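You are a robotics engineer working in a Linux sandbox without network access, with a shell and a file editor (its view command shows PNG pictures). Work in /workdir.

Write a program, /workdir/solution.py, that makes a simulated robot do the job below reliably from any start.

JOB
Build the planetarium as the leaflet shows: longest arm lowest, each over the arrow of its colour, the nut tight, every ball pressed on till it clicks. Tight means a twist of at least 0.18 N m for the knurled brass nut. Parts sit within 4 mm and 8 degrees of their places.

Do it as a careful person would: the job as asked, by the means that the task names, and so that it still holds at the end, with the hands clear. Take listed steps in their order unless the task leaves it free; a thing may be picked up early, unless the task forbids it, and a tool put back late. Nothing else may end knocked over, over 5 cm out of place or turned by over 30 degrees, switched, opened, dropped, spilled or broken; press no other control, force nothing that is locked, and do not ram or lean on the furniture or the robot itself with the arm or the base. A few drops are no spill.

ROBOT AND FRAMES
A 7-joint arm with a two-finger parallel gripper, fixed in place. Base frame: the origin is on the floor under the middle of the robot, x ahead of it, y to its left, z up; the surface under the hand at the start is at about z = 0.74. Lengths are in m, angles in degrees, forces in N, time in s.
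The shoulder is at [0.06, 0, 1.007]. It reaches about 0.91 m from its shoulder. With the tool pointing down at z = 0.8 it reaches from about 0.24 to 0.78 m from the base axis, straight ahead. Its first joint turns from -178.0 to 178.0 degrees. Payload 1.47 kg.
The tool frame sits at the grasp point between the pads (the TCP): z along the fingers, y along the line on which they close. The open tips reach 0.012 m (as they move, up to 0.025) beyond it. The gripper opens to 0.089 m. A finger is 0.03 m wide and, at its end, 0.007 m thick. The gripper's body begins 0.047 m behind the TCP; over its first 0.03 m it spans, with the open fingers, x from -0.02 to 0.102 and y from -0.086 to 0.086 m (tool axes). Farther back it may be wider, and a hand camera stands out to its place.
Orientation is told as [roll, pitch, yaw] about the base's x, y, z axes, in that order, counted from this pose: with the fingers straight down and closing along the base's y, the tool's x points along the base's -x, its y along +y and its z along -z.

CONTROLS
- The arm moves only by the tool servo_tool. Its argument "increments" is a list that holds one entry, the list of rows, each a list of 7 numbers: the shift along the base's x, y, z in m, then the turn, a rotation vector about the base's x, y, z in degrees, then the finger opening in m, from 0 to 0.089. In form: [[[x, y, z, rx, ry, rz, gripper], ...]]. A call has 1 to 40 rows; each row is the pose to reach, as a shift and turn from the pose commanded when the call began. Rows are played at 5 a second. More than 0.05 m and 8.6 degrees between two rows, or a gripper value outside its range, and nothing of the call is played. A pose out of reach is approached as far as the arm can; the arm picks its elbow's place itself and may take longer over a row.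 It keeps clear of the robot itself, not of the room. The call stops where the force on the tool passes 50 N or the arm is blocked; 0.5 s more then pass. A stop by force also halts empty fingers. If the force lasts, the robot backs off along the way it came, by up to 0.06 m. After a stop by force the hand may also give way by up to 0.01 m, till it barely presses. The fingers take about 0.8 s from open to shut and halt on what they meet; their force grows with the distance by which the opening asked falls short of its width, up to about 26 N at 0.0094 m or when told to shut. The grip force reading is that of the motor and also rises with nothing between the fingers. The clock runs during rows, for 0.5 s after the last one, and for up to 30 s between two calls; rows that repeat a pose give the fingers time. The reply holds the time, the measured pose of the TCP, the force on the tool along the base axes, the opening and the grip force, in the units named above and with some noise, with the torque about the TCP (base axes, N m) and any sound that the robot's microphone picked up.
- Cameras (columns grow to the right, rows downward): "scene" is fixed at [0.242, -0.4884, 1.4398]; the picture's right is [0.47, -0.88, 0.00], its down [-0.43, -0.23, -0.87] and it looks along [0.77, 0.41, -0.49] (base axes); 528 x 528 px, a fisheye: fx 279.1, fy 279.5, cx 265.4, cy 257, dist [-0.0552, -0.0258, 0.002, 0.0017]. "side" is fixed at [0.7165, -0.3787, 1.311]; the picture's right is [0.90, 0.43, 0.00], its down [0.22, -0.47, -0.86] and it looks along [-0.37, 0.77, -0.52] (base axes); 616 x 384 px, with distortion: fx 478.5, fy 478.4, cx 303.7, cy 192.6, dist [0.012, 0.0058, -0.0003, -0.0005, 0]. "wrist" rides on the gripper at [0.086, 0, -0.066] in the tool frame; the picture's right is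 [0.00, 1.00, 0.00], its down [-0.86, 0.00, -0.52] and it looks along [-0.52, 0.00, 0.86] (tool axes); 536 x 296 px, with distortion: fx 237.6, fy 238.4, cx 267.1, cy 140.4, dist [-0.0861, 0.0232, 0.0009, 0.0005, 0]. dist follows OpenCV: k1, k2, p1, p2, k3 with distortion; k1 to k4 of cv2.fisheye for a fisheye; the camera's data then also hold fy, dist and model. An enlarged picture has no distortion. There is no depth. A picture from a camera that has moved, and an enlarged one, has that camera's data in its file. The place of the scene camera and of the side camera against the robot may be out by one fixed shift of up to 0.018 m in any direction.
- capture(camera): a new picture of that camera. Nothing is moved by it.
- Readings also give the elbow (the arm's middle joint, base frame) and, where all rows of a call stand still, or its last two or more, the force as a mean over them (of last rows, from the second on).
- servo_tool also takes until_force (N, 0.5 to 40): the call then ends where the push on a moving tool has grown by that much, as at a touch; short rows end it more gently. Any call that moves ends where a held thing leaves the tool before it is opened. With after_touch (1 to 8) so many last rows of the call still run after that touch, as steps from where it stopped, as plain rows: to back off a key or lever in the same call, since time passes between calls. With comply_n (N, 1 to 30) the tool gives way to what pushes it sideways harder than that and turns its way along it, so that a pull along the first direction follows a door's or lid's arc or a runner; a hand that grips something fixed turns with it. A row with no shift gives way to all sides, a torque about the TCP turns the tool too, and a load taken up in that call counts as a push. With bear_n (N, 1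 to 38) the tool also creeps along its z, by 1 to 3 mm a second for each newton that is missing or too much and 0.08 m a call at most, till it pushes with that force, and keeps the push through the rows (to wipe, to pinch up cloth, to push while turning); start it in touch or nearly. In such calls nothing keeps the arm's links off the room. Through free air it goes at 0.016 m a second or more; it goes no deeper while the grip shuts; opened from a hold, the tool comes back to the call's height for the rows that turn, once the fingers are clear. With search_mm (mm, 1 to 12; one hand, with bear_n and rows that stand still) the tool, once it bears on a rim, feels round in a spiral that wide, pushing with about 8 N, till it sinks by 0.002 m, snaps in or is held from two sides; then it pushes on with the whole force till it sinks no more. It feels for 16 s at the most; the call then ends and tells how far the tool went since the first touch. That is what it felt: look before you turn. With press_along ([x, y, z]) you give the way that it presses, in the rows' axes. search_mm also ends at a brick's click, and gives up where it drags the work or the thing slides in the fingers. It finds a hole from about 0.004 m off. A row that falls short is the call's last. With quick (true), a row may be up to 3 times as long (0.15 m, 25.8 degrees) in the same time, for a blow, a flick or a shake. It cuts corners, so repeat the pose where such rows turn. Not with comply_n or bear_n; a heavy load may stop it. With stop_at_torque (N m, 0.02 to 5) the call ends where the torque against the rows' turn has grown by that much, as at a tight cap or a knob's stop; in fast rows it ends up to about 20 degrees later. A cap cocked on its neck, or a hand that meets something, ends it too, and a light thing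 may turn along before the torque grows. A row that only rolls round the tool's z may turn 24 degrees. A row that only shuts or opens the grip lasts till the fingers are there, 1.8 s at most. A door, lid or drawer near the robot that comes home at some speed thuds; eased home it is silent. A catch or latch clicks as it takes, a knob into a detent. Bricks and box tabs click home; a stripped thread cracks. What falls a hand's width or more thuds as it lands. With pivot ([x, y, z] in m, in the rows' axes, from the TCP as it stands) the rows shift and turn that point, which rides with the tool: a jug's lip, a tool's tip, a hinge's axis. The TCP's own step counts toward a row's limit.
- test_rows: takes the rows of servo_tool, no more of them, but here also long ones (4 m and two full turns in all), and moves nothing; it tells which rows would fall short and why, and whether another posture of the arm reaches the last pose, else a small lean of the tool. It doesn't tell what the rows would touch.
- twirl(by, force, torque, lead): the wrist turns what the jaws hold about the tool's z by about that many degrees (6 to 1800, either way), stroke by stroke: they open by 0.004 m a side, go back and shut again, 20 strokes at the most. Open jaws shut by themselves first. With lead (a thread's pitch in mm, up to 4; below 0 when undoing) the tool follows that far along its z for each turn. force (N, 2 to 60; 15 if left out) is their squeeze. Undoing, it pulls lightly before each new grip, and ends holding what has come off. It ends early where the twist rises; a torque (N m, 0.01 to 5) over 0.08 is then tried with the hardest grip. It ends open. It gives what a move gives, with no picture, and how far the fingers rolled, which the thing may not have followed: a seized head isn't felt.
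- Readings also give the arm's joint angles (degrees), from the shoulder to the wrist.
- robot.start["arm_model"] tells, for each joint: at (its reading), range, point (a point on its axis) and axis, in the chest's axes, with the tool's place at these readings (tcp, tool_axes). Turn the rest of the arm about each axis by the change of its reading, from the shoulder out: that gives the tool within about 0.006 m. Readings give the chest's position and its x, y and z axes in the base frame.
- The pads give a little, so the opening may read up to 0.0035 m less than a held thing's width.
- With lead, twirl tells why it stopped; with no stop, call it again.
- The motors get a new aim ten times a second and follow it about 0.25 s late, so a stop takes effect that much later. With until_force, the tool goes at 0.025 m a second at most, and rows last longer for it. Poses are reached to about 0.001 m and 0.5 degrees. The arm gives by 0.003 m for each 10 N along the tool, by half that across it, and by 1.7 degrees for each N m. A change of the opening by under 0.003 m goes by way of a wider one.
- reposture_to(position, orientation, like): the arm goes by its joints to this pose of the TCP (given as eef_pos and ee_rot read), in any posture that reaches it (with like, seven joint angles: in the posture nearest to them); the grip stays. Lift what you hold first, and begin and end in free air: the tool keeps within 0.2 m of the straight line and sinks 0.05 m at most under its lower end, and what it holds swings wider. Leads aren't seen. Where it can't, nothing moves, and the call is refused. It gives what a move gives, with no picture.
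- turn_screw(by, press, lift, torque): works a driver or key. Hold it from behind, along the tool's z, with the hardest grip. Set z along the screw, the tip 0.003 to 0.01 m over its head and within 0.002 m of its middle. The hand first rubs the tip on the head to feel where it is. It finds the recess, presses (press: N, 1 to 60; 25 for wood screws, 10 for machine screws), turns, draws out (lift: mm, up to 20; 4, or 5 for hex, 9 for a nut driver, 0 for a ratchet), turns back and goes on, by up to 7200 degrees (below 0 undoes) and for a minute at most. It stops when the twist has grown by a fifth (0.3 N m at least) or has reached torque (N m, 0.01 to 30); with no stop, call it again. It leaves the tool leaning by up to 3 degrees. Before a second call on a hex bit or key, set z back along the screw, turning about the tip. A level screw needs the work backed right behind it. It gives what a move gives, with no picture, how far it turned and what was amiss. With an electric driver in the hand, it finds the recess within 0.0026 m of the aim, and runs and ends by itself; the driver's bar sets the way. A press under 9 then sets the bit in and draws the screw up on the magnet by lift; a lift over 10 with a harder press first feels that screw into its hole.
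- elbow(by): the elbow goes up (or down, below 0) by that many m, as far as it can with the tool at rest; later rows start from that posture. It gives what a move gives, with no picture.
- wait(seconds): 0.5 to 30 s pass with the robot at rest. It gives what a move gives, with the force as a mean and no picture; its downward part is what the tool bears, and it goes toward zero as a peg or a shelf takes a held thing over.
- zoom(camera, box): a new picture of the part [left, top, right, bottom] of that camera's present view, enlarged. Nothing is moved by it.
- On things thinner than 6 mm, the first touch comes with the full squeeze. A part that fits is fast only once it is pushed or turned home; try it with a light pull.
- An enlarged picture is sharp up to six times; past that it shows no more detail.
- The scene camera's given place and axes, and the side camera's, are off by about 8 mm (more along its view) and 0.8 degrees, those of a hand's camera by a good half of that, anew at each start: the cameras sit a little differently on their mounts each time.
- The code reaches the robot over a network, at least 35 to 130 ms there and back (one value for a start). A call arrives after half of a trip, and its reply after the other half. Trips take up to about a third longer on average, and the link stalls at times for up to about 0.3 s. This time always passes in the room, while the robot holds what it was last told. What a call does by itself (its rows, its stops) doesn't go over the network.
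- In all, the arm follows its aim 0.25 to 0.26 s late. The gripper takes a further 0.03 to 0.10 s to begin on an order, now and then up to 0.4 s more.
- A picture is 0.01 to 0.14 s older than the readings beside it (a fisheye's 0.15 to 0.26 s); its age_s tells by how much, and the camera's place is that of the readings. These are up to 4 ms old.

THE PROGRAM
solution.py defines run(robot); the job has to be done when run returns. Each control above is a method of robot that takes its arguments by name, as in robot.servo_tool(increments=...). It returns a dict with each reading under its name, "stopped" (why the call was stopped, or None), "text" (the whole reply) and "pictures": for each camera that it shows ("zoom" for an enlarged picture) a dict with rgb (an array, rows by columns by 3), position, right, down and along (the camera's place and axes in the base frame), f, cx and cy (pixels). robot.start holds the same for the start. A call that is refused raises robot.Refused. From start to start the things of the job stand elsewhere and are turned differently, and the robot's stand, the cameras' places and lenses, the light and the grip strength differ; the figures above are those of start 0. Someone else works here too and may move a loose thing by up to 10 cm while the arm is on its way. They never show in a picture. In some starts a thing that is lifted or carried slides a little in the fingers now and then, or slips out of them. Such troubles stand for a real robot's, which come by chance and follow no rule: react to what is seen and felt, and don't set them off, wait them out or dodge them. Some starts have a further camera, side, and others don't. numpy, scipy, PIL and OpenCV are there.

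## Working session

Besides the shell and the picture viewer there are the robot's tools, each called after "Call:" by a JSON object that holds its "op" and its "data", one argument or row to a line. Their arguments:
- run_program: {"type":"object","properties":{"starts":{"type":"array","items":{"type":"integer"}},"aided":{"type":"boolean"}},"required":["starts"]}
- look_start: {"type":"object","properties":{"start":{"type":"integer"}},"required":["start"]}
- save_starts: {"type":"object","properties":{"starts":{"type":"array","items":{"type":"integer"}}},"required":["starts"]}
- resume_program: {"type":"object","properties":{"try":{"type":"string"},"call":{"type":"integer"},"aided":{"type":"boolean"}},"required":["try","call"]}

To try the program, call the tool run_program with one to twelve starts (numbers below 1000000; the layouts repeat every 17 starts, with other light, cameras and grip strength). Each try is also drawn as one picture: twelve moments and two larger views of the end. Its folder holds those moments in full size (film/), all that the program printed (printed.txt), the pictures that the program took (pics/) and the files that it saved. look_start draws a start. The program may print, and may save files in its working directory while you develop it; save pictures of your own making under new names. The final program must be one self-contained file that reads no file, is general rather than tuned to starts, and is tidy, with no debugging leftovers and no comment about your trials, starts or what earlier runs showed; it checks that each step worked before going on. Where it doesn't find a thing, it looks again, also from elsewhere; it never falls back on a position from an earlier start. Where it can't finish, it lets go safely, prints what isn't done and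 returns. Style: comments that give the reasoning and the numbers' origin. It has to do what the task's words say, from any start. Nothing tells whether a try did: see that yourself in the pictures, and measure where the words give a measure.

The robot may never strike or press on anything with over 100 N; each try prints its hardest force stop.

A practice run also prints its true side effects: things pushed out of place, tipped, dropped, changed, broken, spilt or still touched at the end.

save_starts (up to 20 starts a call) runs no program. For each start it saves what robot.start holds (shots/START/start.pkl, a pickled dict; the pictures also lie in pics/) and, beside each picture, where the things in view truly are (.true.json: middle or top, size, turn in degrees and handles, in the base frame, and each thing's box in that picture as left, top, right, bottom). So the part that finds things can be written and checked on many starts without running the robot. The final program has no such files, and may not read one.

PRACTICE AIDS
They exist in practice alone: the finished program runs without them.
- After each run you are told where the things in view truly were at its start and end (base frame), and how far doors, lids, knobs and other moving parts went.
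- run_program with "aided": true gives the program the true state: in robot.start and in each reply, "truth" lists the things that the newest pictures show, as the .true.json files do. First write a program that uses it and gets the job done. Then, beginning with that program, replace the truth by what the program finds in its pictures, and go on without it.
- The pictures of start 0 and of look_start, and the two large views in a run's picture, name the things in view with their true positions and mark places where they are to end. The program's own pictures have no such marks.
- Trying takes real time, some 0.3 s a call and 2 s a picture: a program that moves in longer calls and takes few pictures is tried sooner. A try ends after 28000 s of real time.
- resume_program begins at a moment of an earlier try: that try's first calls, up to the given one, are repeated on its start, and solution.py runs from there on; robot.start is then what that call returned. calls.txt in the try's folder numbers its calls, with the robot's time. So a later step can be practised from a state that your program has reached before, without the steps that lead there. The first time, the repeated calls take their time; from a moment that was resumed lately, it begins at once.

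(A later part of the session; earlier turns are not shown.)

```bash
cd /workdir; cat src/70_job.py
```

```text
# ------------------------------------------------------------------ taking and setting down

class Handler(Planner):

    def go(self, goal, opening=None, rest=2):
        if not self.room.travel(goal, opening, rest):
            raise Trouble("the hand did not get there")

    def lower(self, goal, force, step=5, **options):
        """Down until the goal is reached or the push has grown by force. How many mm are missing."""
        self.hand.line(goal, step, until_force=force, rest=2, **options)
        log("  lower", self.hand.pose[:3, 3] - goal[:3, 3], self.hand.force)
        return self.hand.pose[2, 3] - goal[2, 3]

    def back_off(self, height, opening=None, back=0):
        """Open the fingers, if asked, then go straight up and back along them."""
        hand = self.hand
        if opening is not None:
            hand.grip(opening)
        top = shifted(hand.aim, height * Z)
        return hand.play(paced(hand.aim, top, 16) + paced(top, shifted(top, -back * top[:3, 2]), 16))

    def holding(self):
        """The pads give by up to 3.5 mm; empty fingers close by 10 mm or more."""
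        return -6 < self.hand.gap - self.width < 2.5

    def take(self, part, grasp, views):
        hand = self.hand
        before = part.pose
        self.go(shifted(grasp.tool, grasp.rise * Z), grasp.opening)
        part.tumbled = True         # should this fail, it is measured anew from all sides
        close = self.picture(part)
        if not (self.confirm(part, [close], 4) and self.confirm(part, views + [close])):
            raise Trouble("it is no longer there")
        tool = part.pose @ inverse(before) @ grasp.tool if isinstance(part, Arm) else shifted(grasp.tool, (part.pose - before)[:3, 3])
        tool[:3, :3] = swing(tool[:3, 2], grasp.tool[:3, 2]) @ tool[:3, :3]
        over = shifted(tool, min(grasp.rise, 22) * Z)
        hand.line(over, 12, rest=2)
        hand.settle(over, 0.8)
        if self.lower(tool, 5) > 3:
            # Whatever it was, the next grip keeps off it.
            tips = corners(-9, 9, -hand.gap / 2 - 4, hand.gap / 2 + 4, *[finger_reach(hand.gap) + 3] * 2)
            self.bumps.enter(with_radius(apply(hand.pose, tips), 7))
            hand.line(over, 12)
            raise Trouble("the fingers met something on the way down")
        if hand.force[2] > 2:       # the tips have touched the ground, and are not to lean on it
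            tool[2, 3] = hand.pose[2, 3] + 0.3
        hand.settle(tool, 0.5, 3)
        log("  at grasp", hand.pose[:3, 3] - tool[:3, 3], hand.force)
        hand.grip(max(grasp.width - 12, 0))
        log("  shut", hand.gap, hand.force)
        self.width = grasp.width
        if not self.holding():
            self.back_off(grasp.rise, grasp.opening)
            raise Trouble("the fingers did not close on it")
        grip = inverse(hand.pose) @ part.pose
        # The fingers have drawn it to their middle.
        grip[1, 3] = (inverse(tool) @ part.pose)[1, 3]
        self.hold(part, grip)
        self.bumps.clear()
        # No part weighs more than 1 N. One that pulls back is fast on something, which must stay down.
        low, top = hand.aim, shifted(hand.aim, grasp.rise * Z)
        if not hand.play(paced(low, shifted(low, 6 * Z), 2) + paced(shifted(low, 6 * Z), top, 6), until_force=5):
            if self.holding() and hand.pose[2, 3] < top[2, 3] - 3:
                self.lower(low, 8, step=2)
                self.unhold(part)
                self.back_off(grasp.rise, grasp.opening)
        if part.grip is None or not self.holding():
            raise Trouble("it did not come up")

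    def set_down(self, part):
        hand = self.hand
        self.measure_grip(part)
        T, opening = self.parking(part, self.width)
        if T is None:
            raise Trouble("there is no place to set it down")
        tool = T @ inverse(part.grip)
        self.go(shifted(tool, 30 * Z))
        hand.line(shifted(tool, 5 * Z), 12)
        self.lower(shifted(tool, -3 * Z), 2.5, step=1)
        self.unhold(part)
        part.tumbled = tilt_of(T) > 1
        self.back_off(42, opening)

    def held(self):
        return next((part for part in self.parts if part.grip is not None), None)

    def recover(self, trouble, subject):
        """Report a trouble. If the fingers have lost their part, it will be sought where it has fallen."""
        print(f"{subject.name}: {trouble}")
        log("TROUBLE", subject.name, trouble)
        self.hand.wait(1)
        part = self.held()
        if part and not self.holding():
            self.unhold(part)
            place = part.pose[:3, 3]
            if norm((place - self.seat(part)[:3, 3])[:2]) < 4:      # it may have dropped into its place
                self.back_off(30, self.width + 8)
                if not isinstance(part, (Ball, Nut)) and self.check(part):
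                    return
            part.tumbled = True
            part.pose, part.merit = self.lying(part, place, bearing(part.pose[:3, 0])), 0.

    def move_aside(self, part):
        """Put a part in a freer place; False if it can't be gripped."""
        views = self.find(part)
        grasp = self.any_grip(part, self.picks(part))
        if grasp is not None:
            self.take(part, grasp, views)
            self.set_down(part)
        return grasp is not None

    def make_room(self, part, T):
        """Forget what the fingers have met, or else move the nearest neighbour that the part has in that pose."""
        if len(self.bumps.beads):
            return self.bumps.clear()
        return any(self.move_aside(other) for other, gap in self.neighbours(part, moved(T, part.beads)) if gap < 75)

    def fetch(self, part):
        """Take the part in a grip that can seat it, by way of other grips if need be."""
        for regrips in range(5):
            views = self.find(part)
            picks = self.picks(part)
            # An arm that has toppled is stood up first, as it is measured best when it lies flat.
            cost, grasp = self.plan(part, [] if isinstance(part, Arm) and tilt_of(part.pose) > 8 else picks)
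            direct = grasp is not None and cost < picks[0].cost + (12 if isinstance(part, Arm) else 8) + 3 * regrips
            # If it has been set down upright in a free place and still no grip serves, its seat is blocked.
            if regrips and grasp is None and tilt_of(part.pose) < 8 and self.make_room(part, self.seat(part)):
                continue
            if not direct:
                grasp = self.any_grip(part, picks)
            if grasp is None:
                self.make_room(part, part.pose)
                raise Trouble("there is no room for the fingers round it")
            log("plan", part.name, direct, cost, grasp.cost, grasp.width, grasp.opening, grasp.rise, (inverse(grasp.tool) @ part.pose)[:3, 3], "lean", np.degrees(np.arcsin(grasp.tool[2, 0])))
            self.take(part, grasp, views)
            if direct:
                return
            self.set_down(part)
        raise Impasse("no grip was found that could seat it")


# ------------------------------------------------------------------ the job

class Job(Handler):

    def survey(self):
        for attempt in range(4):
            self.find_chart(attempt)
            if self.calibrate():
                self.map_table()
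                return self.watch_model()
        raise Trouble("the camera could not be measured on the star chart")

    def present(self, part):
        """Bring the held part just over its seat, measuring both on the way.
        Returns the tool pose that seats it, and the opening that will let it go."""
        hand, rise = self.hand, self.rise(part) + 4
        for _ in range(3):
            cost, seat, opening = self.placings(part, part.grip, self.width)
            if not np.isfinite(cost):
                self.set_down(part)
                raise Trouble("it can't be seated in this grip")
            planned, before = seat @ inverse(part.grip), self.seat(part)
            hover = approach(planned, rise, 24)[-1]
            self.go(hover, rest=3)
            if not self.measure_grip(part):
                raise Trouble("it is not seen in the hand")
            if not self.measure_model(part):
                self.watch_model()
                # If it is where it was, it was only hidden from here.
                if apart(self.seat(part), before)[0] > 2:
                    continue
                self.go(hover, rest=3)
            now = self.seat(part)
            tool = (now if isinstance(part, Arm) else pose(seat[:3, :3], now[:3, 3])) @ inverse(part.grip)
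            distance, angle = apart(tool, planned)
            # The way down was checked for the planned pose only.
            if distance < 7 and angle < (3 if isinstance(part, Nut) else 8):
                hand.line(shifted(tool, rise * Z), 8, rest=2)
                hand.settle(shifted(tool, rise * Z), 0.35)
                log("  over seat", hand.pose[:3, 3] - tool[:3, 3], apart(hand.pose, tool)[1])
                return tool, opening
        raise Trouble("it does not keep still in the hand")

    def withdraw(self, part, tool):
        """Lift a part that did not go home off its post or pin again, yielding sideways."""
        top = shifted(self.hand.aim, (tool[2, 3] + self.rise(part) + 6 - self.hand.aim[2, 3]) * Z)
        self.hand.line(top, 5, comply_n=2, until_force=12)

    def leave(self, part, opening):
        """Let go of a part on its seat, draw back and see that it stayed there."""
        self.unhold(part)
        self.back_off(self.rise(part) + 4, opening, 24)
        if not self.check(part):
            raise Trouble("it did not stay in its place")

    def check(self, part):
        """Whether the part is seen in its place: well within the 4 mm and 8 degrees allowed."""
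        self.measure_chart()
        seat = self.seat(part)
        part.pose, part.oriented = seat, True
        for attempt in range(3):
            if attempt:
                self.look_aslant(part)
            sigma = (0.4, 0.4, 2, 1, 1, 2) if isinstance(part, Arm) else (1, 1, 2, 3, 3, 0.01)
            T, share = fit(part, seat, [self.picture(part)], sigma, 2.5, self.others(part), seat[:3, :3])
            distance, angle = apart(T, seat)
            log("check", part.name, share, (inverse(seat) @ T)[:3, 3], rotvec(seat[:3, :3].T @ T[:3, :3]))
            if share > (0.35 if attempt else 0.5) and distance < 3 and angle < 6:
                # An arm may sag in its play till the nut levels it, so only its turn is kept.
                turn = bearing((inverse(seat) @ T)[:3, 0]) * isinstance(part, Arm)
                part.pose, part.seated = seat @ pose(rot(turn * Z)), True
                return True
        return False

    def rub(self, part, radius, twist):
        """Circle a part that has caught on a rim, in a widening spiral and with a push of only
        3 N, which doesn't drag the base along, until it sinks where the hole is."""
        hand = self.hand
        T = hand.aim @ part.grip
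        for steps in np.arange(1, 37).reshape(4, 9):
            sunk = (T - hand.aim @ part.grip)[2, 3]
            if sunk > 2.5:
                break
            places = T[:3, 3] + radius * (steps[:, None] / 36) ** 0.6 * heading(50. * steps) - sunk * Z
            turns = rot(twist * (np.sin(1.9 * steps) * np.minimum(1, steps / 12))[:, None] * Z) @ T[:3, :3]
            hand.play([pose(R, place) @ inverse(part.grip) for R, place in zip(turns, places)],
                      rest=0, bear_n=3, press_along=[0, 0, -1])
            log("  rubbed", (self.hand.pose @ part.grip - T)[:3, 3], self.hand.force)

    def thread(self, arm):
        """The hole has 0.2 mm of play a side, so the hand lets the post guide it. An arm caught on
        the post's shoulder is 8 mm or more too high; one that is nearer has slid in the fingers."""
        hand = self.hand
        tool, opening = self.present(arm)
        for attempt in range(3):
            if attempt:
                self.rub(arm, 1.5, 2.5)
                hand.line(pose(tool[:3, :3], hand.aim[:3, 3]))
            missing = self.lower(shifted(hand.aim, (tool[2, 3] - 4 - hand.aim[2, 3]) * Z), 6, comply_n=1.5) - 4
            if not self.holding():
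                raise Trouble("it slipped out of the fingers")
            if missing < 6:
                return self.leave(arm, opening)
        self.withdraw(arm, tool)
        if self.width < 20:     # held by its beam, it has pivoted, and a slanting hub jams
            self.set_down(arm)
        raise Trouble("it stuck on the post")

    def screw(self, nut):
        """Set the nut on the stud and turn it till the twist is half as much again as is asked for.
        The stud stands 8.5 mm over the arms and takes some six turns; a call makes up to three."""
        hand = self.hand
        tool, _ = self.present(nut)
        if not 5 < self.lower(shifted(tool, 4 * Z), 3, step=1.5) + 4 < 10.5:
            self.withdraw(nut, tool)
            raise Trouble("it did not meet the stud")
        hold = (hand.pose - hand.pose @ nut.grip)[2, 3]
        self.unhold(nut)
        for _ in range(8):
            hand.twirl(by=1080, lead=1.25, torque=0.27)
            tight, turn = "torque" in hand.stopped, swing(hand.pose[:3, 2], -Z) @ hand.pose[:3, :3]
            height = self.gauge(nut, hand.pose[2, 3] - hold - 0.5)
            if tight and height < 1.5:
                self.back_off(40)
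                nut.pose, nut.seated = self.seat(nut), True
                return
            tool = pose(turn, nut.pose[:3, 3] + hold * Z)
            if apart(hand.pose, tool)[0] > 15:
                self.go(shifted(tool, 40 * Z), 44)
            hand.line(tool, 5)
            if tight:       # it binds before it is down: ease it
                hand.twirl(by=-150, lead=-1.25)
        self.back_off(40, 44)
        raise Trouble("it did not screw down")

    def gauge(self, nut, guess):
        """How far over its seat the nut stands on the stud, as seen from here or else from other sides."""
        for attempt in range(3):
            if attempt == 1:
                self.back_off(40, 44)
            if attempt:
                self.look_aslant(nut)
            self.measure_chart()
            seat = self.seat(nut)
            T = shifted(seat, np.clip(guess - seat[2, 3], 0, 9) * Z)
            nut.pose, share = fit(nut, T, [self.picture(nut, 20)], (0.3, 0.3, 3, 0.1, 0.1, 0.01), 3, self.others(nut))
            log("twirled", self.hand.gap, "guess", guess - seat[2, 3], "nut", nut.pose[2, 3] - seat[2, 3], share)
            if share > 0.5:
                return nut.pose[2, 3] - seat[2, 3]
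        raise Trouble("it is not seen on the stud")

    def press(self, ball):
        """A ball snaps on at some 3 N. Rows of 1 mm keep the push from overshooting much.
        One that stops over half the pin's length (6 mm) short has missed the hole."""
        hand = self.hand
        tool, opening = self.present(ball)
        hand.heard = ""
        missing = self.lower(shifted(tool, -7 * Z), 8, step=1) - 7
        if not hand.heard_snap() and missing > 3 and self.holding():
            self.rub(ball, 2, 0)
        if not hand.heard_snap() and hand.pose[2, 3] - tool[2, 3] < 3:
            self.lower(shifted(hand.aim, -9 * Z), 14, step=1, comply_n=1)
        if not hand.heard_snap():
            self.withdraw(ball, tool)
            raise Trouble("it did not click")
        self.leave(ball, opening)

    def lay(self, ring):
        """The planet's round top centres the ring, which has 0.5 mm of play a side.
        The push is so light that a graze may end it, so it is made twice if need be."""
        tool, opening = self.present(ring)
        if all(self.lower(shifted(tool, -1.5 * Z), 3, step=2, comply_n=1) > 1.5 + 5 for _ in range(2)):
            self.withdraw(ring, tool)
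            raise Trouble("it did not go over the planet")
        self.leave(ring, opening)

    def fit_on(self, part):
        """Fetch and seat a part. After any trouble, go on from what the fingers and the camera tell."""
        action = {Arm: self.thread, Nut: self.screw, Ball: self.press, Ring: self.lay}[type(part)]
        impasses = 0
        for attempt in range(15):
            try:
                if self.held() and (self.held() is not part or attempt % 3 == 0):
                    self.set_down(self.held())
                if part.grip is None:
                    self.fetch(part)
                    checkpoint(self, "held " + part.name)
                action(part)
                checkpoint(self, part.name)
                return
            except (Trouble, self.hand.robot.Refused) as trouble:
                self.recover(trouble, part)
                checkpoint(self, "trouble " + part.name)
                if part.seated:
                    return
                impasses += isinstance(trouble, Impasse)
                if impasses == 2:
                    break
        raise Trouble(f"the {part.name} could not be fitted")

    def empty_hand(self):
        for _ in range(3):
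            part = self.held()
            try:
                if part:
                    self.set_down(part)
            except (Trouble, self.hand.robot.Refused) as trouble:
                self.recover(trouble, part)

    def clear_site(self):
        """Parts that the growing model would fence in are moved aside while there is room."""
        for part in self.parts[1:]:
            if not self.held() and part.pose is not None and self.fenced_in(part):
                try:
                    self.move_aside(part)
                except (Trouble, self.hand.robot.Refused) as trouble:
                    self.recover(trouble, part)
                    self.empty_hand()

    def finish(self):
        for part in self.parts:
            if not part.seated:
                self.fit_on(part)

    def stand_clear(self):
        """Put down whatever is held, and take the hand up and away from the model."""
        self.empty_hand()
        self.room.travel(self.overhead(self.azimuth(self.hand.pose[:3, 3]), height=430))
```

```bash
cd /workdir; cat src/55_look.py
```

```text
class Lookout(Scene):
    """Close looks at single things."""

    def others(self, part):
        return [thing for thing in self.room.things.values()
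                if thing is not part and (thing.pose is not None or thing.grip is not None)]

    def loose(self):
        return [part for part in self.parts if not part.seated and part.grip is None]

    def neighbours(self, part, spheres):
        """The other loose parts with their distances from the spheres, the nearest first."""
        gaps = {other: (norm(spheres[:, None, :3] - other.spheres()[:, :3]) - spheres[:, 3:] - other.spheres()[:, 3]).min()
                for other in self.loose() if other is not part and other.pose is not None}
        return sorted(gaps.items(), key=lambda item: item[1])

    def picture(self, part, margin=8):
        """An enlarged picture of a part, wherever it is."""
        T = part.pose if part.grip is None else self.hand.pose @ part.grip
        standing = isinstance(part, Arm) and part.grip is None and tilt_of(T) < 20
        points = part.beads[part.beads[:, 2] < 20] if standing else part.beads
        if part.grip is not None and isinstance(part, Arm):
            points = points[norm(apply(part.grip, points[:, :3])) < 60]
        return self.camera.frame(apply(T, points[:, :3]), margin + points[:, 3].max())

    def hidden(self, tools, targets, size, skip):
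        """For each tool pose, how much of a target of that size is hidden: 0 if none, 1 at its middle."""
        spheres = self.room.spheres(skip)
        spheres = spheres[spheres[:, 2] + spheres[:, 3] > min(targets[0][2] + 5, 1000)]
        free = []
        for T, target in zip(tools, targets):
            sight = apply(T, self.camera.mount[:3, 3]) - target
            along = np.clip((spheres[:, :3] - target) @ sight / (sight @ sight), 0.1, 1)
            free.append((norm(spheres[:, :3] - target - along[:, None] * sight) - spheres[:, 3]).min())
        return np.maximum(0, 1 - np.array(free) / size)

    def vantage(self, target, size, views, skip=()):
        """Go to the best of the views (cost, distance, yaw, lean, up) of a thing of that size.
        The more of it is hidden, the worse the view. The yaw taken, or None."""
        hand, room = self.hand, self.room
        poses = np.array([self.camera.viewpoint(target, *view[1:]) for view in views])
        joints, ok = hand.chain.solve(poses)
        costs = np.array([view[0] for view in views]) + hand.chain.strain(joints) / 2
        costs += np.abs(joints - hand.joints).max(1) / 100
        costs += 5 * self.hidden(poses, [target] * len(poses), size, skip)
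        tries = 0
        for i in np.argsort(costs):
            if ok[i] and room.clearance(poses[i], OPEN, load=room.load)[0] >= 25 and room.arm_clearance(joints[i])[0] >= 15:
                if room.travel(poses[i], OPEN):
                    return views[i][2]
                tries += 1
                if tries == 4:
                    break
        return None

    def look_down_on(self, place, size, skip=(), distance=330):
        """From 330 mm, a picture holds all that lies within a shove (100 mm) of the place."""
        views = [(abs(lean - 12) / 20 + extra / 60, distance + extra, yaw, lean, up) for yaw in np.arange(0, 360, 20)
                 for lean, up in ((12, 10), (24, 6), (-4, 10), (-20, 10)) for extra in (0, 60)]
        if self.vantage(place, size, views, skip) is None:
            return None
        return self.camera.frame(place + circle(125), 0)

    def look_aslant(self, part, distance=210):
        """Go to a close view of a part, from another side than the present one."""
        now = bearing(-self.hand.pose[:3, 0])
        views = [(max(0, 100 - abs(wrap(yaw - now))) / 15 + extra / 80 + abs(lean + 8) / 30, distance + extra, yaw, lean, 0)
                 for yaw in np.arange(0, 360, 20) for lean in (-8, 10, -22) for extra in (0, 70, 140)]
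        self.vantage(part.spheres()[:, :3].mean(0), part.top[0], views, [part.name, "post"])

    def confirm(self, part, views, reach=0., least=0.5):
        """Refine the pose of a loose part that is within reach of it; False if its edges are not there."""
        guesses = [snap(part, part.pose, views[-1], reach), part.pose] if reach else [part.pose]
        sigma = 3, 3, 2 if isinstance(part, (Ball, Ring)) else 0.7, 0.2, 0.2, 2 * isinstance(part, Arm) + 0.01
        T, share = max((fit(part, T, views, sigma, 2.5, self.others(part)) for T in guesses), key=lambda found: found[1])
        log("confirm", part.name, share, T[:3, 3], T[:3, 3] - part.pose[:3, 3], rotvec(T[:3, :3] @ part.pose[:3, :3].T))
        if share > least:
            part.pose, part.merit = T, 1.
        return share > least

    def stands(self, part, views):
        """Whether the part stands upright near its place. Sheen can blot out a third of its edges,
        but a toppled part may fit that well from one side, so a poor fit gets a second view."""
        if self.confirm(part, views, 6, 0.65):
            return True
        if not self.confirm(part, views, 6):
            return False
        self.look_aslant(part, 260)
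        views.append(self.picture(part, 14))
        return self.confirm(part, views, least=0.55)

    def review(self, view):
        """Check the loose parts that should show in a view. Seek in it those that don't, and the doubtful ones."""
        if view.inside(view.pixels(self.chart.pose[:3, 3])):
            self.measure_chart(view)
        gone = [part for part in self.loose() if part.pose is None or part.merit < 0.45 or (
            view.inside(view.pixels(part.pose[:3, 3]), 20)
            and fit(part, part.pose, [view], (3, 3, 2, 0.2, 0.2, 2), 3, self.others(part))[1] < 0.35)]
        log("review", [part.name for part in gone])
        if gone:
            self.locate(gone, self.merge([view]), (0.45,))

    def rummage(self, part, views):
        """(merit, pose) for the ways in which a part may lie in the views, in any attitude, the best first."""
        others, found = self.others(part), []
        part.oriented = False
        guesses = Tint(part, views, [thing for thing in others if thing.merit > 0.4], self.room).guesses(
            24 if isinstance(part, Nut) else 10)
        for score, T in guesses:
            if score > max(0.05, 0.7 * guesses[0][0]) and not (norm(part.ruled_out[:, :3] - T[:3, 3]) < 5).any():
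                seen = [view for view in views if view.inside(view.pixels(apply(T, part.beads[:, :3]))).mean() > 0.5]
                T, share = fit(part, T, seen[-3:], (2, 2, 2, 4, 4, 4), 2.5, others)
                log("   guess", part.name, T[:3, 3], tilt_of(T), "score", score, "share", share)
                # An arm's outline, seen from several sides, is proof enough where its tint is dull.
                found.append((share * max(score / 0.35, 0.75 * (isinstance(part, Arm) and 1 < len(seen) == len(views))), T))
        return sorted(found, key=lambda entry: -entry[0])

    def untangle(self, part, view):
        """Find a part that may lie anyhow in a view, and measure it from two more sides. The views, or None."""
        views = [view]
        while True:
            merit, T = (self.rummage(part, views) + [(0, None)])[0]
            log("untangle", part.name, len(views), merit)
            if merit < 0.2 + 0.07 * len(views):
                return None
            # A ball's stub is sought later, and a nut that is nearly upright is quite so.
            level = isinstance(part, Ball) or isinstance(part, Nut) and tilt_of(T) < 10
            part.pose = pose(place=T[:3, 3]) if level else T
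            if len(views) == 3:
                part.merit = 1.
                return views
            self.look_aslant(part, 260)
            views.append(self.camera.frame(part.spheres()[:, :3], 25 + part.top[0] / 2))

    def inspect(self, part):
        """Close views of a part that is at or near its supposed place, or None."""
        last, ball = part.spheres()[:, :3].mean(0), isinstance(part, Ball)
        view = self.look_down_on(last, part.top[0], [part.name])
        if view is None:
            return None
        self.review(view)
        # A part that has fallen is first taken to lie anyhow, any other to stand upright.
        upright, middle, fallen = part.pose, part.spheres()[:, :3].mean(0), part.tumbled and not ball
        for anyhow in (fallen, not fallen):
            if anyhow:
                views = self.untangle(part, view)
            else:
                part.pose = upright
                if fallen or norm(middle - last) > 40:
                    self.look_down_on(middle, part.top[0], [part.name])
                views = [self.picture(part, 14)]
            if views and (self.orient(part, views) if ball else anyhow or self.stands(part, views)):
                return views
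        return None

    def seek(self, part, views, least):
        """Give a lost part its likeliest place in the views of a sweep, and leads."""
        self.locate([part], self.merge(views), (least,))
        if part.pose is None or part.merit < 0.6:
            for merit, T in self.rummage(part, views)[:1]:
                if merit > least + 0.1:
                    part.leads = [part.pose] * (part.pose is not None) + list(part.leads)
                    part.pose, part.merit, part.tumbled = T, 0., True

    def find(self, part):
        """Close views of a loose part, wherever it has got to. If it is not where it was,
        it is sought near by, then at its leads, then all over the table from two heights."""
        sweeps = [(None, {})] * (part.pose is not None) + [(self.whole_table(), {})] + [
            (self.whole_table() + 7, dict(out=out, height=330)) for out in (400, 680)]
        while True:
            if part.pose is not None:
                last = part.pose[:3, 3]
                views = self.inspect(part)
                if views:
                    part.ruled_out, part.tumbled = Part.ruled_out, False
                    for other, gap in self.neighbours(part, part.spheres()):
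                        if gap < -5 and other.merit < 1:        # it was mistaken for this one
                            other.pose = None
                    return views
                part.ruled_out = np.vstack([part.ruled_out, with_radius(part.pose[:3, 3], 5)])
                part.pose = None
            if part.leads and len(sweeps) < 4:
                part.pose, part.merit = part.leads.pop(0), 0.
            elif sweeps:
                azimuths, where = sweeps.pop(0)
                views = self.sweep(self.azimuth(last) + np.array([-14, 0, 14]) if azimuths is None else azimuths, **where)
                if views:
                    self.seek(part, views, 0.4 if azimuths is None else 0.2)
            else:
                part.ruled_out = Part.ruled_out
                raise Impasse("it was not found")

    def stub(self, ball, views, ways, doubt=0.):
        """The likeliest of the ways for the stub to point, and the evidence for it, less its doubt."""
        T = ball.pose if ball.grip is None else views[0].tool @ ball.grip
        evidence = sum(stub_evidence(ball, view, apply(inverse(view.eye), T[:3, 3]), ways @ view.eye[:3, :3],
                                     self.others(ball)) for view in views) - doubt
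        return ways[evidence.argmax()], evidence.max()

    def orient(self, ball, views):
        """Find a ball's centre and its stub, from slanting views that are added to views.
        A ball on its stub stands higher than one that has tipped over, whose stub shows
        from some side; a faint sign of it is followed up from there. False if there is no such ball."""
        for ball.oriented in (True, False):
            if self.confirm(ball, views, 8):
                break
        else:
            return False
        ball.oriented, yaws, guess = False, [], None
        while not ball.oriented and len(yaws) < 6:
            sides = np.arange(0, 360, 15)
            dull = sum(np.maximum(0, (110 if guess is None else 50) - np.abs(wrap(sides - yaw))) for yaw in yaws) / 15
            dull += 0 * sides if guess is None else np.abs(wrap(sides - bearing(-guess))) / 30
            options = [(cost + extra / 80 + abs(lean + 14) / 40, 190 + extra, yaw, lean, up) for yaw, cost in zip(sides, dull)
                       for lean, up in ((-14, -10), (-30, 6), (-4, -10)) for extra in (0, 70, 150)]
            yaws.append(self.vantage(ball.pose[:3, 3], ball.top[0] + 5, options, [ball.name]))
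            if yaws[-1] is None:
                break
            views.append(self.picture(ball, 6))
            ball.pose, share = fit(ball, ball.pose, views, (3, 3, 3, 0.01, 0.01, 0.01), 3, self.others(ball))
            if share < 0.3:
                return False
            way, evidence = self.stub(ball, views, directions(np.degrees(0.6 / ball.depth)))
            centre = ball.pose[:3, 3]
            spare = centre[2] - self.room.ground(centre) - ball.depth
            log("orient", ball.name, share, "spare", spare, "tilt", angle_between(way, -Z), bearing(way), "evidence", evidence)
            if spare > -1.3 and (evidence < 14 or angle_between(way, -Z) < 15):
                way, ball.oriented = -Z, True
            elif len(yaws) > 1:
                agreed = guess is not None and angle_between(way, guess) < 10
                ball.oriented = evidence > (16 - 2 * len(yaws) if agreed else 14)
            ball.pose, guess = pose(swing(-Z, way), centre), way if evidence > 5 else None
        if not ball.oriented:
            raise Trouble("it was not seen which way its stub points")
        return True

    def chart_picture(self):
        return self.camera.frame(apply(self.chart.pose, circle(80, CHART)), 5)

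    def measure_chart(self, view=None):
        """Measure the base from where the hand is; False if it is not seen at or near its place."""
        chart, view = self.chart, view or self.chart_picture()
        for reach in (0, 14):
            T = snap(chart, chart.pose, view, reach) if reach else chart.pose
            T, share = fit(chart, T, [view], (4, 4, 0.1, 0.01, 0.01, 3), 4, self.others(chart))
            log("chart", share, T[:3, 3], T[:3, 3] - chart.pose[:3, 3], rotvec(T[:3, :3] @ chart.pose[:3, :3].T))
            if share > 0.7:
                self.move_model(T)
                return True
        return False

    def watch_model(self):
        """Measure the base from above, and seek it if someone has moved it."""
        for attempt in range(3):
            if attempt:
                self.find_chart(attempt - 1)
            model = [name for name, thing in self.room.things.items() if thing.seated or thing is self.post]
            self.look_down_on(apply(self.chart.pose, CHART * Z), 60, model, 360)
            if self.measure_chart():
                return
        raise Trouble("the base could not be measured")

    def measure_model(self, part):
        """Measure where the seat for a part is now; False if it is not seen. The base slides
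        easily, and the square hole's play lets an arm point up to 2 degrees off its arrow."""
        wide = self.chart_picture()
        seen = self.measure_chart(wide)
        if isinstance(part, Ball):
            carrier = self.carrier(part)
            # The close view tells where the pin is across the line of sight; the beam tells how far off it is.
            close = self.camera.frame(apply(carrier.pose, carrier.pins[part.colour] - 8 * Z), 20)
            sigma = (0.3, 0.3, 0.5, 0.3, 0.3, np.degrees(1.3 / carrier.length) if isinstance(carrier, Arm) else 0.01)
            T, share = fit(carrier, carrier.pose, [wide, close], sigma, 5, self.others(carrier), carrier.pose[:3, :3])
            log("arm", carrier.name, share, (inverse(carrier.pose) @ T)[:3, 3], rotvec(carrier.pose[:3, :3].T @ T[:3, :3]), "pin", apply(T, carrier.pins[part.colour]) - apply(carrier.pose, carrier.pins[part.colour]))
            if share > 0.6:
                carrier.pose, seen = T, True
        return seen

    def carrier(self, ball):
        return self.nut if ball.colour == "sun" else self.arms["green" if ball.colour == "moon" else ball.colour]

    def measure_grip(self, part):
        """Measure how the part sits in the fingers; False if it is not seen there. One picture
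        tells little of the distance, so this relies on the part sliding only downward."""
        view, grip = self.picture(part), part.grip
        down = -view.tool[2, :3]
        axes = np.column_stack([unit(np.cross(Y, down)), Y, down])
        sigma = (0.2, 0.5, 2, 0.5, 0.7, 1.5 * isinstance(part, Arm) + 0.01)
        best = 0
        # An arm may have turned as it slid. A ball may have pivoted, so it is also tried without its stub.
        for turn, part.oriented, slid in product(either_way(5, 10) if isinstance(part, Arm) else [0],
                                                 (True, False)[:1 + isinstance(part, Ball)], (0, 4, -3, 8)):
            if best < (0.6 if turn else 0.85):
                G, share = fit_in_hand(part, nudged(grip, np.array([0, 0, slid, 0, 0, turn]), axes), view, sigma, 3, axes)
                if share > best + (0.15 if part.oriented else 0.25):
                    part.grip, best = G, share
        if isinstance(part, Ball):
            before = -(view.tool @ part.grip)[:3, 2]
            ways = directions(np.degrees(0.25 / part.depth), before, 30)
            way, evidence = self.stub(part, [view], ways, angle_between(ways, before) / 2)
            log("stub in hand", angle_between(way, before), evidence)
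            if evidence > 6:
                part.grip[:3, :3] = swing(-part.grip[:3, 2], way @ view.tool[:3, :3]) @ part.grip[:3, :3]
            part.oriented = True
        G = part.grip
        log("grip", part.name, best, G[:3, 3], (G[:3, 3] - grip[:3, 3]) @ axes, rotvec(G[:3, :3] @ grip[:3, :3].T), self.hand.gap)
        # A hub in the fingers' shade shows few edges.
        seen = best > (0.37 if isinstance(part, Arm) else 0.45)
        self.hold(part, G if seen else grip)
        return seen

    def hold(self, part, grip):
        part.pose, part.grip = None, grip
        self.room.load = moved(grip, part.beads)

    def unhold(self, part):
        part.pose, part.grip = self.hand.pose @ part.grip, None
        self.room.load = None
```

```bash
cd /workdir; cat src/15_parts.py; cat src/90_run.py src/00_head.py
```

```text
# ------------------------------------------------------------------ the kit
# Sizes were measured in enlarged pictures. A part has solids (convex point sets, whose
# outlines show in a picture), marks (polygons on its faces) and beads (for clearance).

ARMS = ("blue", "teal", "yellow", "orange", "red", "green", "white", "brown")   # longest first
ARROWS = ("green", "blue", "orange", "white", "teal", "red", "brown", "yellow")  # anticlockwise
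RADIUS = {"sun": 24, "red": 9, "green": 11, "white": 10.5, "brown": 8, "moon": 6.5,     # in the leaflet's order
          "blue": 12.5, "teal": 13, "yellow": 16, "orange": 19}
CHART, COLLAR, POST_TOP = 18, 34, 138.5     # heights over the table
HUB = 12                                    # height of an arm's hub, and of the nut's rim
RISER = 7                                   # thickness of the rod that carries a pin
TRAY_FLOOR, TRAY_RIM = 6, 8.5

# A hue is the red and the blue share of a colour, in per cent; shadows hardly change it.
# These were measured with the white balance that gives the arrows the hues listed here.
ARROW_HUE = {"green": (28.1, 23), "blue": (24.2, 47.9), "orange": (55.1, 13.6), "white": (38.6, 26.9),
             "teal": (21.9, 35.3), "red": (60.9, 16.9), "brown": (48.6, 19.3), "yellow": (48.9, 12.6)}
# Two hues span a range: the flat arms pale in sheen and glare, and the balls are patterned.
ARM_HUE = {"blue": ((23, 49.5), (28, 43)), "teal": ((22, 36.5), (26, 34.2)), "yellow": ((47, 15.7), (50, 11.4)),
           "orange": ((51.5, 17.3), (57, 12)), "red": ((58, 18.5), (67, 13)), "green": ((26, 22.4), (29, 23.2)),
           "white": ((36.5, 29.3), (39.3, 26.4)), "brown": ((47, 21.1), (51, 17))}
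BALL_HUE = {"sun": ((56, 10), (61, 5)), "orange": ((45, 21), (57.5, 11)), "yellow": ((50.3, 12), (52, 10)),
            "teal": ((25.5, 34), (20, 37)), "blue": ((26.5, 43), (24.4, 46.5)), "green": ((23, 36), (27, 21)),
            "white": ((39.3, 26.5), (41, 24.5)), "red": ((61, 16.5), (67.5, 12.2)),
            "brown": ((48.8, 19.2), (52, 16)), "moon": ((37.8, 28.7), (36.5, 30.2))}
WOOD, SLATE, PAPER = (43.8, 22.5), (36.9, 31.1), (38.2, 27.8)


class Part:
    """top is the radius and height of the circle by which a part is known from above."""
    pose = None         # on the table or on the model
    grip = None         # in the tool frame, while it is held
    seated = False
    oriented = False    # whether it has been seen which way a ball's stub points
    tumbled = False     # whether it may have fallen or been knocked, and so lie in any attitude
    ups = (Z,)          # roughly which of its directions may point up when it lies on level ground
    graze = 1.2         # how far the fingertips keep off the ground when they take it
    slant = 5           # so many degrees of tilt at setting down weigh as one unit of a plan's cost
    length, hole = 0, 0             # of an arm's beam; the radius of the opening through it
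    merit, leads = 1., ()           # how surely it was seen, and where else it may be
    ruled_out = np.empty((0, 4))    # spheres in which a close look did not find it
    pale = False        # whether only its lightness tells it from a shadow or the tray
    shapes, marks = (), ()
    placed = None, None             # the last pose for which the beads were placed, and the result
    roughness = 0.7     # how far its edges may lie off those of the model, in a good fit

    def solids(self, eye):
        return self.shapes

    def cover(self, eye):
        """What of it hides other things."""
        return self.solids(eye)

    def spheres(self):
        if self.placed[0] is not self.pose:
            self.placed = self.pose, moved(self.pose, self.beads)
        return self.placed[1]

    def height(self, turn):
        """Of its origin, when it touches level ground in that attitude."""
        return -(np.vstack(self.shapes) @ turn[2]).min()

    def skin(self):
        """Points spread evenly and in no order over its surface, and the normals there."""
        hulls, random = [ConvexHull(solid) for solid in self.shapes], np.random.default_rng(0)
        faces = np.vstack([hull.points[hull.simplices] for hull in hulls])
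        areas = norm(np.cross(faces[:, 1] - faces[:, 0], faces[:, 2] - faces[:, 0]))
        chosen = random.choice(len(faces), 500, p=areas / areas.sum())
        points = (random.dirichlet((1, 1, 1), 500)[..., None] * faces[chosen]).sum(1)
        normals = np.vstack([hull.equations[:, :3] for hull in hulls])[chosen]
        outer = np.all([((points + normals / 2) @ hull.equations[:, :3].T + hull.equations[:, 3]).max(1) > 0 for hull in hulls], 0)
        outer &= norm(points[:, :2]) >= self.hole
        return points[outer], normals[outer]

    def attitudes(self):
        """The turns in which it rests: near each of the ups, the one with its middle lowest."""
        body = np.vstack(self.shapes) - self.beads[:, :3].mean(0)
        cones = [directions(1.5, up, 27) for up in self.ups[1:]]
        return [np.eye(3)] + [swing(cone[(body @ cone.T).min(0).argmax()], Z) for cone in cones]

    def holds(self):
        """Where it can be pinched: cost, point, closing direction, width, and how far past the point the tips go."""
        radius, height = self.top
        return [(6 * abs(way @ self.pose[2, :3]), 0.6 * height * Z, way, 2 * radius, 6) for way in self.diameters()]

    def diameters(self):
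        """Directions across a round part's axis, in its own frame, starting from the level one."""
        up = self.pose[2, :3]
        turns = range(0, 180, 15) if norm(up[:2]) < 0.17 else (0, 8, -8, 20, -20)
        return [rot(turn * Z) @ unit(np.cross(Z, up) + 1e-6 * X) for turn in turns]


class Chart(Part):
    """The base: origin on the table under the post, x towards the green arrow."""
    name = "star chart"
    arrow = np.array([[56.96, -14.27, CHART], [83.26, 0, CHART], [56.96, 14.27, CHART]])
    beads = with_radius(np.vstack([circle(r, 4, n=r // 2) for r in (22, 37, 52, 67, 80)]), 12)

    def __init__(self):
        self.marks = [self.arrow @ rot(45 * k * Z).T for k in range(8)]

    def cover(self, eye):
        """The arrows and the wooden rim. A part may lie on the rest, and shows well there."""
        rim = corners(85, 90, -9, 9, 0, CHART)
        return self.marks + [rim @ rot(yaw * Z).T for yaw in np.arange(32) * 11.25]


class Post(Part):
    name = "post"
    shapes = (cylinder(22, CHART, 26), cylinder(14, CHART, COLLAR),
              corners(-5, 5, -5, 5, COLLAR, 126.4), cylinder(4, 126, POST_TOP))
    beads = np.vstack([beads((0, 0, COLLAR), (0, 0, 123), 7, 4), beads((0, 0, 128), (0, 0, POST_TOP - 3), 4),
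                       with_radius(circle(13, 24, n=10), 10)])

    def __init__(self, chart):
        self.chart = chart

    @property
    def pose(self):
        return self.chart.pose


class Arm(Part):
    """Origin in the middle of the hub's underside, x along the beam."""
    ups, hole = (Z, Y, -Y, -Z), 6.5

    def __init__(self, colour):
        self.name, self.colour, self.level = colour + " arm", colour, ARMS.index(colour)
        self.length, self.hue, self.top = 146 - 15 * self.level, ARM_HUE[colour], (14, HUB)
        self.arrow, self.pale = 45 * ARROWS.index(colour), colour == "white"
        # The risers bring all planets' pins to one height. A pin is given by its foot.
        self.pins = {colour: np.array([self.length, 0, 100. - HUB * self.level])}
        # The beam comes in pieces, so that one which passes behind the camera can be left out.
        self.shapes = [cylinder(14, 0, HUB)]
        self.shapes += [corners(x, min(x + 62, self.length + 5), -5, 5, 1, 7) for x in range(10, self.length, 55)]
        self.beads = [with_radius(circle(8, 6, n=10), 6.5)]
        self.beads += [beads((14, y, 4), (self.length + 3, y, 4), 3.5, 5) for y in (-2, 2)]
        if colour == "green":
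            self.pins["moon"] = np.array([self.length, 29, 44.])
            self.shapes.append(corners(self.length - 5, self.length + 5, 0, 34, 1, 7))
            self.beads.append(beads((self.length, 0, 4), (self.length, 30, 4), 5.3, 4))
        for x, y, z in self.pins.values():
            self.shapes += [cylinder(RISER / 2, 7, z, x, y),
                            np.vstack([cylinder(1.75, z, z + 4.8, x, y), circle(0.8, z + 6, x, y)])]
            self.beads.append(beads((x, y, 7), (x, y, z + 3), 3.8))
        self.beads = np.vstack(self.beads)
        # The square hole is cut so that the arm points along its arrow.
        self.marks = [circle(5.2 * 2 ** 0.5, HUB, n=4) @ rot((45 - self.arrow) * Z).T]

    def holds(self):
        """The hub is best: it gives the deepest hold, and a push from the post goes straight through it.
        The others are for an arm that lies far out, among other things or overturned."""
        length = self.length
        holds = [(abs(turn) / 60, 8 * Z, heading(90 + turn), 28, 6.8) for turn in (0, 20, -20, 40, -40)]
        holds += [(1, (r, 0, 6), Y, 10, 5) for r in (47, 31, 70, 96, 125) if r < length - 4]
        holds += [(2, (x, y, min(z - 1, 24)), heading(turn), RISER, 6) for x, y, z in self.pins.values()
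                  for turn in range(0, 180, 30)]
        if tilt_of(self.pose) < 30:
            return holds
        holds += [(1, (0, 0, 6), Z, HUB, 10)] + [(1, (r, 0, 4), Z, 6, 8) for r in (47, 70, 96) if r < length - 20]
        holds += [(1, (length, 24, 4), X, 10, 6)] * ("moon" in self.pins)
        level = self.diameters()[0]
        level = level * np.sign(level[0]) if abs(level[0]) > 0.9 else X
        holds += [(1.5, (x, y, min(z - 1, 24)), level, RISER, 6) for x, y, z in self.pins.values()]
        holds += [(0, (length + 5, 0, 4) - (length + 19) / 2 * level, level, length + 19, 8)] * (length < 60)      # end to end
        # Only if the fingers close along the beam can a lean of the hand roll it upright.
        return [(cost + 8 * abs(way[1]), point, way, *rest) for cost, point, way, *rest in holds]


class Nut(Part):
    """Origin in the middle of its underside."""
    name, hue, top, roughness = "nut", ((51.3, 12), (55, 7.6)), (15, HUB), 1.6     # it is fluted
    pins, ups = {"sun": np.array([0, 0, 19.5])}, (Z, X, X - Z)
    shapes = (cylinder(14.7, 0, HUB), cylinder(6, HUB, 19.5), cylinder(1.75, 19.5, 24.5))
    beads = np.vstack([with_radius(circle(8.5, 6, n=10), 7), with_radius((0, 0, 18), 7)])


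class Ring(Part):
    """Origin in the middle of its underside."""
    name, hue, top, hole, pale = "ring", (43, 22.5), (28, 4), 16.5, True
    shapes = (cylinder(28, 0, 4),)
    marks = (circle(16.5, 4),)
    beads = with_radius(circle(24, 2, n=30), 4.5)
    graze = 0           # lying flat, it leaves the pads little to hold


class Ball(Part):
    """Origin at the centre; the stub with the hole points along -z, once that has been seen."""
    slant = 12

    def __init__(self, colour):
        self.colour, self.radius, self.hue = colour, RADIUS[colour], BALL_HUE[colour]
        self.top, self.pale = (self.radius, 0), colour in ("white", "moon", "orange")
        self.name = colour if colour in ("sun", "moon") else colour + " planet"
        self.depth = np.sqrt(self.radius ** 2 - 25) + 4     # from the centre to the stub's end
        self.shapes = [cylinder(5, -self.depth, 4 - self.depth)]
        self.beads = np.array([[0, 0, 0, self.radius], [0, 0, 4 - self.depth, 5]])
        # Circles round the stub's axis: radius, how far out, and whether their face looks out or back.
        self.rims = [(5, self.depth, 1), (2.2, self.depth, 1)]
        self.girth = self.radius, 0                         # the widest place, and how far below the centre
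        if colour == "yellow":                              # has a flange for the ring
            self.rims += [(18.5, 4.3, 1), (18.5, 2, -1)]
            self.girth = 18.5, 3.1
            self.shapes.append(cylinder(18.5, -4.3, -2))
            self.top = (17.5, 0)
            self.beads = np.vstack([self.beads, with_radius(circle(15.5, -3.1, n=16), 3)])

    def solids(self, eye):
        share = (self.radius / norm(eye)) ** 2
        limb = circle(self.radius * np.sqrt(1 - share), n=72) @ swing(Z, eye).T + share * eye
        return [limb] + self.shapes if self.oriented else [limb]

    def skin(self):
        normals = np.random.default_rng(0).permutation(directions(14))
        return self.radius * normals, normals

    def height(self, turn):
        return max(self.radius, super().height(turn))

    def holds(self):
        """Best is to close across the stub's axis, so that leaning the hand can right the ball.
        The other holds serve only to bring it out of a tight spot."""
        radius, below = self.girth
        up = self.pose[2, :3]
        ways = [heading(yaw) for yaw in range(0, 180, 15)] if norm(up[:2]) < 0.17 else [
            rot(turn * up) @ unit(np.cross(Z, up)) for turn in either_way(8, 20, 35, 50, 70) + [90]]
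        return [(6 * abs(way[2]), -below * Z, way, 2 * radius, min(0.5 * self.radius + 3, 10)) for way in ways
                if abs(way[2]) < 0.73]


class Tray(Part):
    """A shallow tray; origin on the table under its middle, x along its longer side."""

    def __init__(self, name, width, pegs):
        self.name, self.half = name, np.array([145, width / 2])
        x, y = self.half
        self.marks = [np.array([[-x, -y, 8], [x, -y, 8], [x, y, 8], [-x, y, 8]])]
        self.beads = np.reshape([[(x, y, 8, 6.5), (x, y, 17, 2.5)] for x, y in pegs], (-1, 4))


class Leaflet(Part):
    """Origin in the middle of its lower edge; it leans back along y."""
    name = "leaflet"
    slope = np.array([0, np.cos(np.radians(62)), np.sin(np.radians(62))])
    marks = (np.array([-205 * X, 205 * X, 205 * X + 300 * slope, -205 * X + 300 * slope]),)
    beads = with_radius(np.arange(-210, 211, 15)[:, None] * X + 12 * np.cross(slope, X), 15)
    beads = (beads + np.outer(np.arange(10, 311, 15), [*slope, 0])[:, None]).reshape(-1, 4)

    def cover(self, eye):
        """In tiles, since a solid hides all that is farther than its nearest corner."""
        tile = np.array([0 * X, 66 * X, 66 * X + 50 * self.slope, 50 * self.slope])
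        return [tile + x * X + up * self.slope for x in range(-231, 231, 66) for up in range(0, 300, 50)]


class Heap(Part):
    """Something of unknown shape, to be kept clear of."""
    pose = np.eye(4)

    def __init__(self, merit):
        self.merit = merit
        self.clear()

    def clear(self):
        self.beads = np.empty((0, 4))

    def enter(self, spheres):
        self.beads = np.vstack([self.beads, spheres])

    def spheres(self):
        return self.beads



def run(robot):
    job = Job(robot)
    try:
        job.survey()
        checkpoint(job, "survey")
        job.clear_site()
        checkpoint(job, "cleared")
        job.finish()
    except (Trouble, robot.Refused) as trouble:
        print(f"Stopped, as {trouble}. Not fitted:", ", ".join(part.name for part in job.parts if not part.seated))
    else:
        print("The planetarium is built.")
    job.stand_clear()
"""Builds the planetarium in the order of its leaflet.

Everything is found with the hand camera. Its mounting error is first measured on the
star chart's arrows. A sweep over the table then gives a map of the parts and of what is
in the way. Each part is looked at again just before it is gripped, measured in the hand,
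and brought down on its place with a limit on the force.
"""
```

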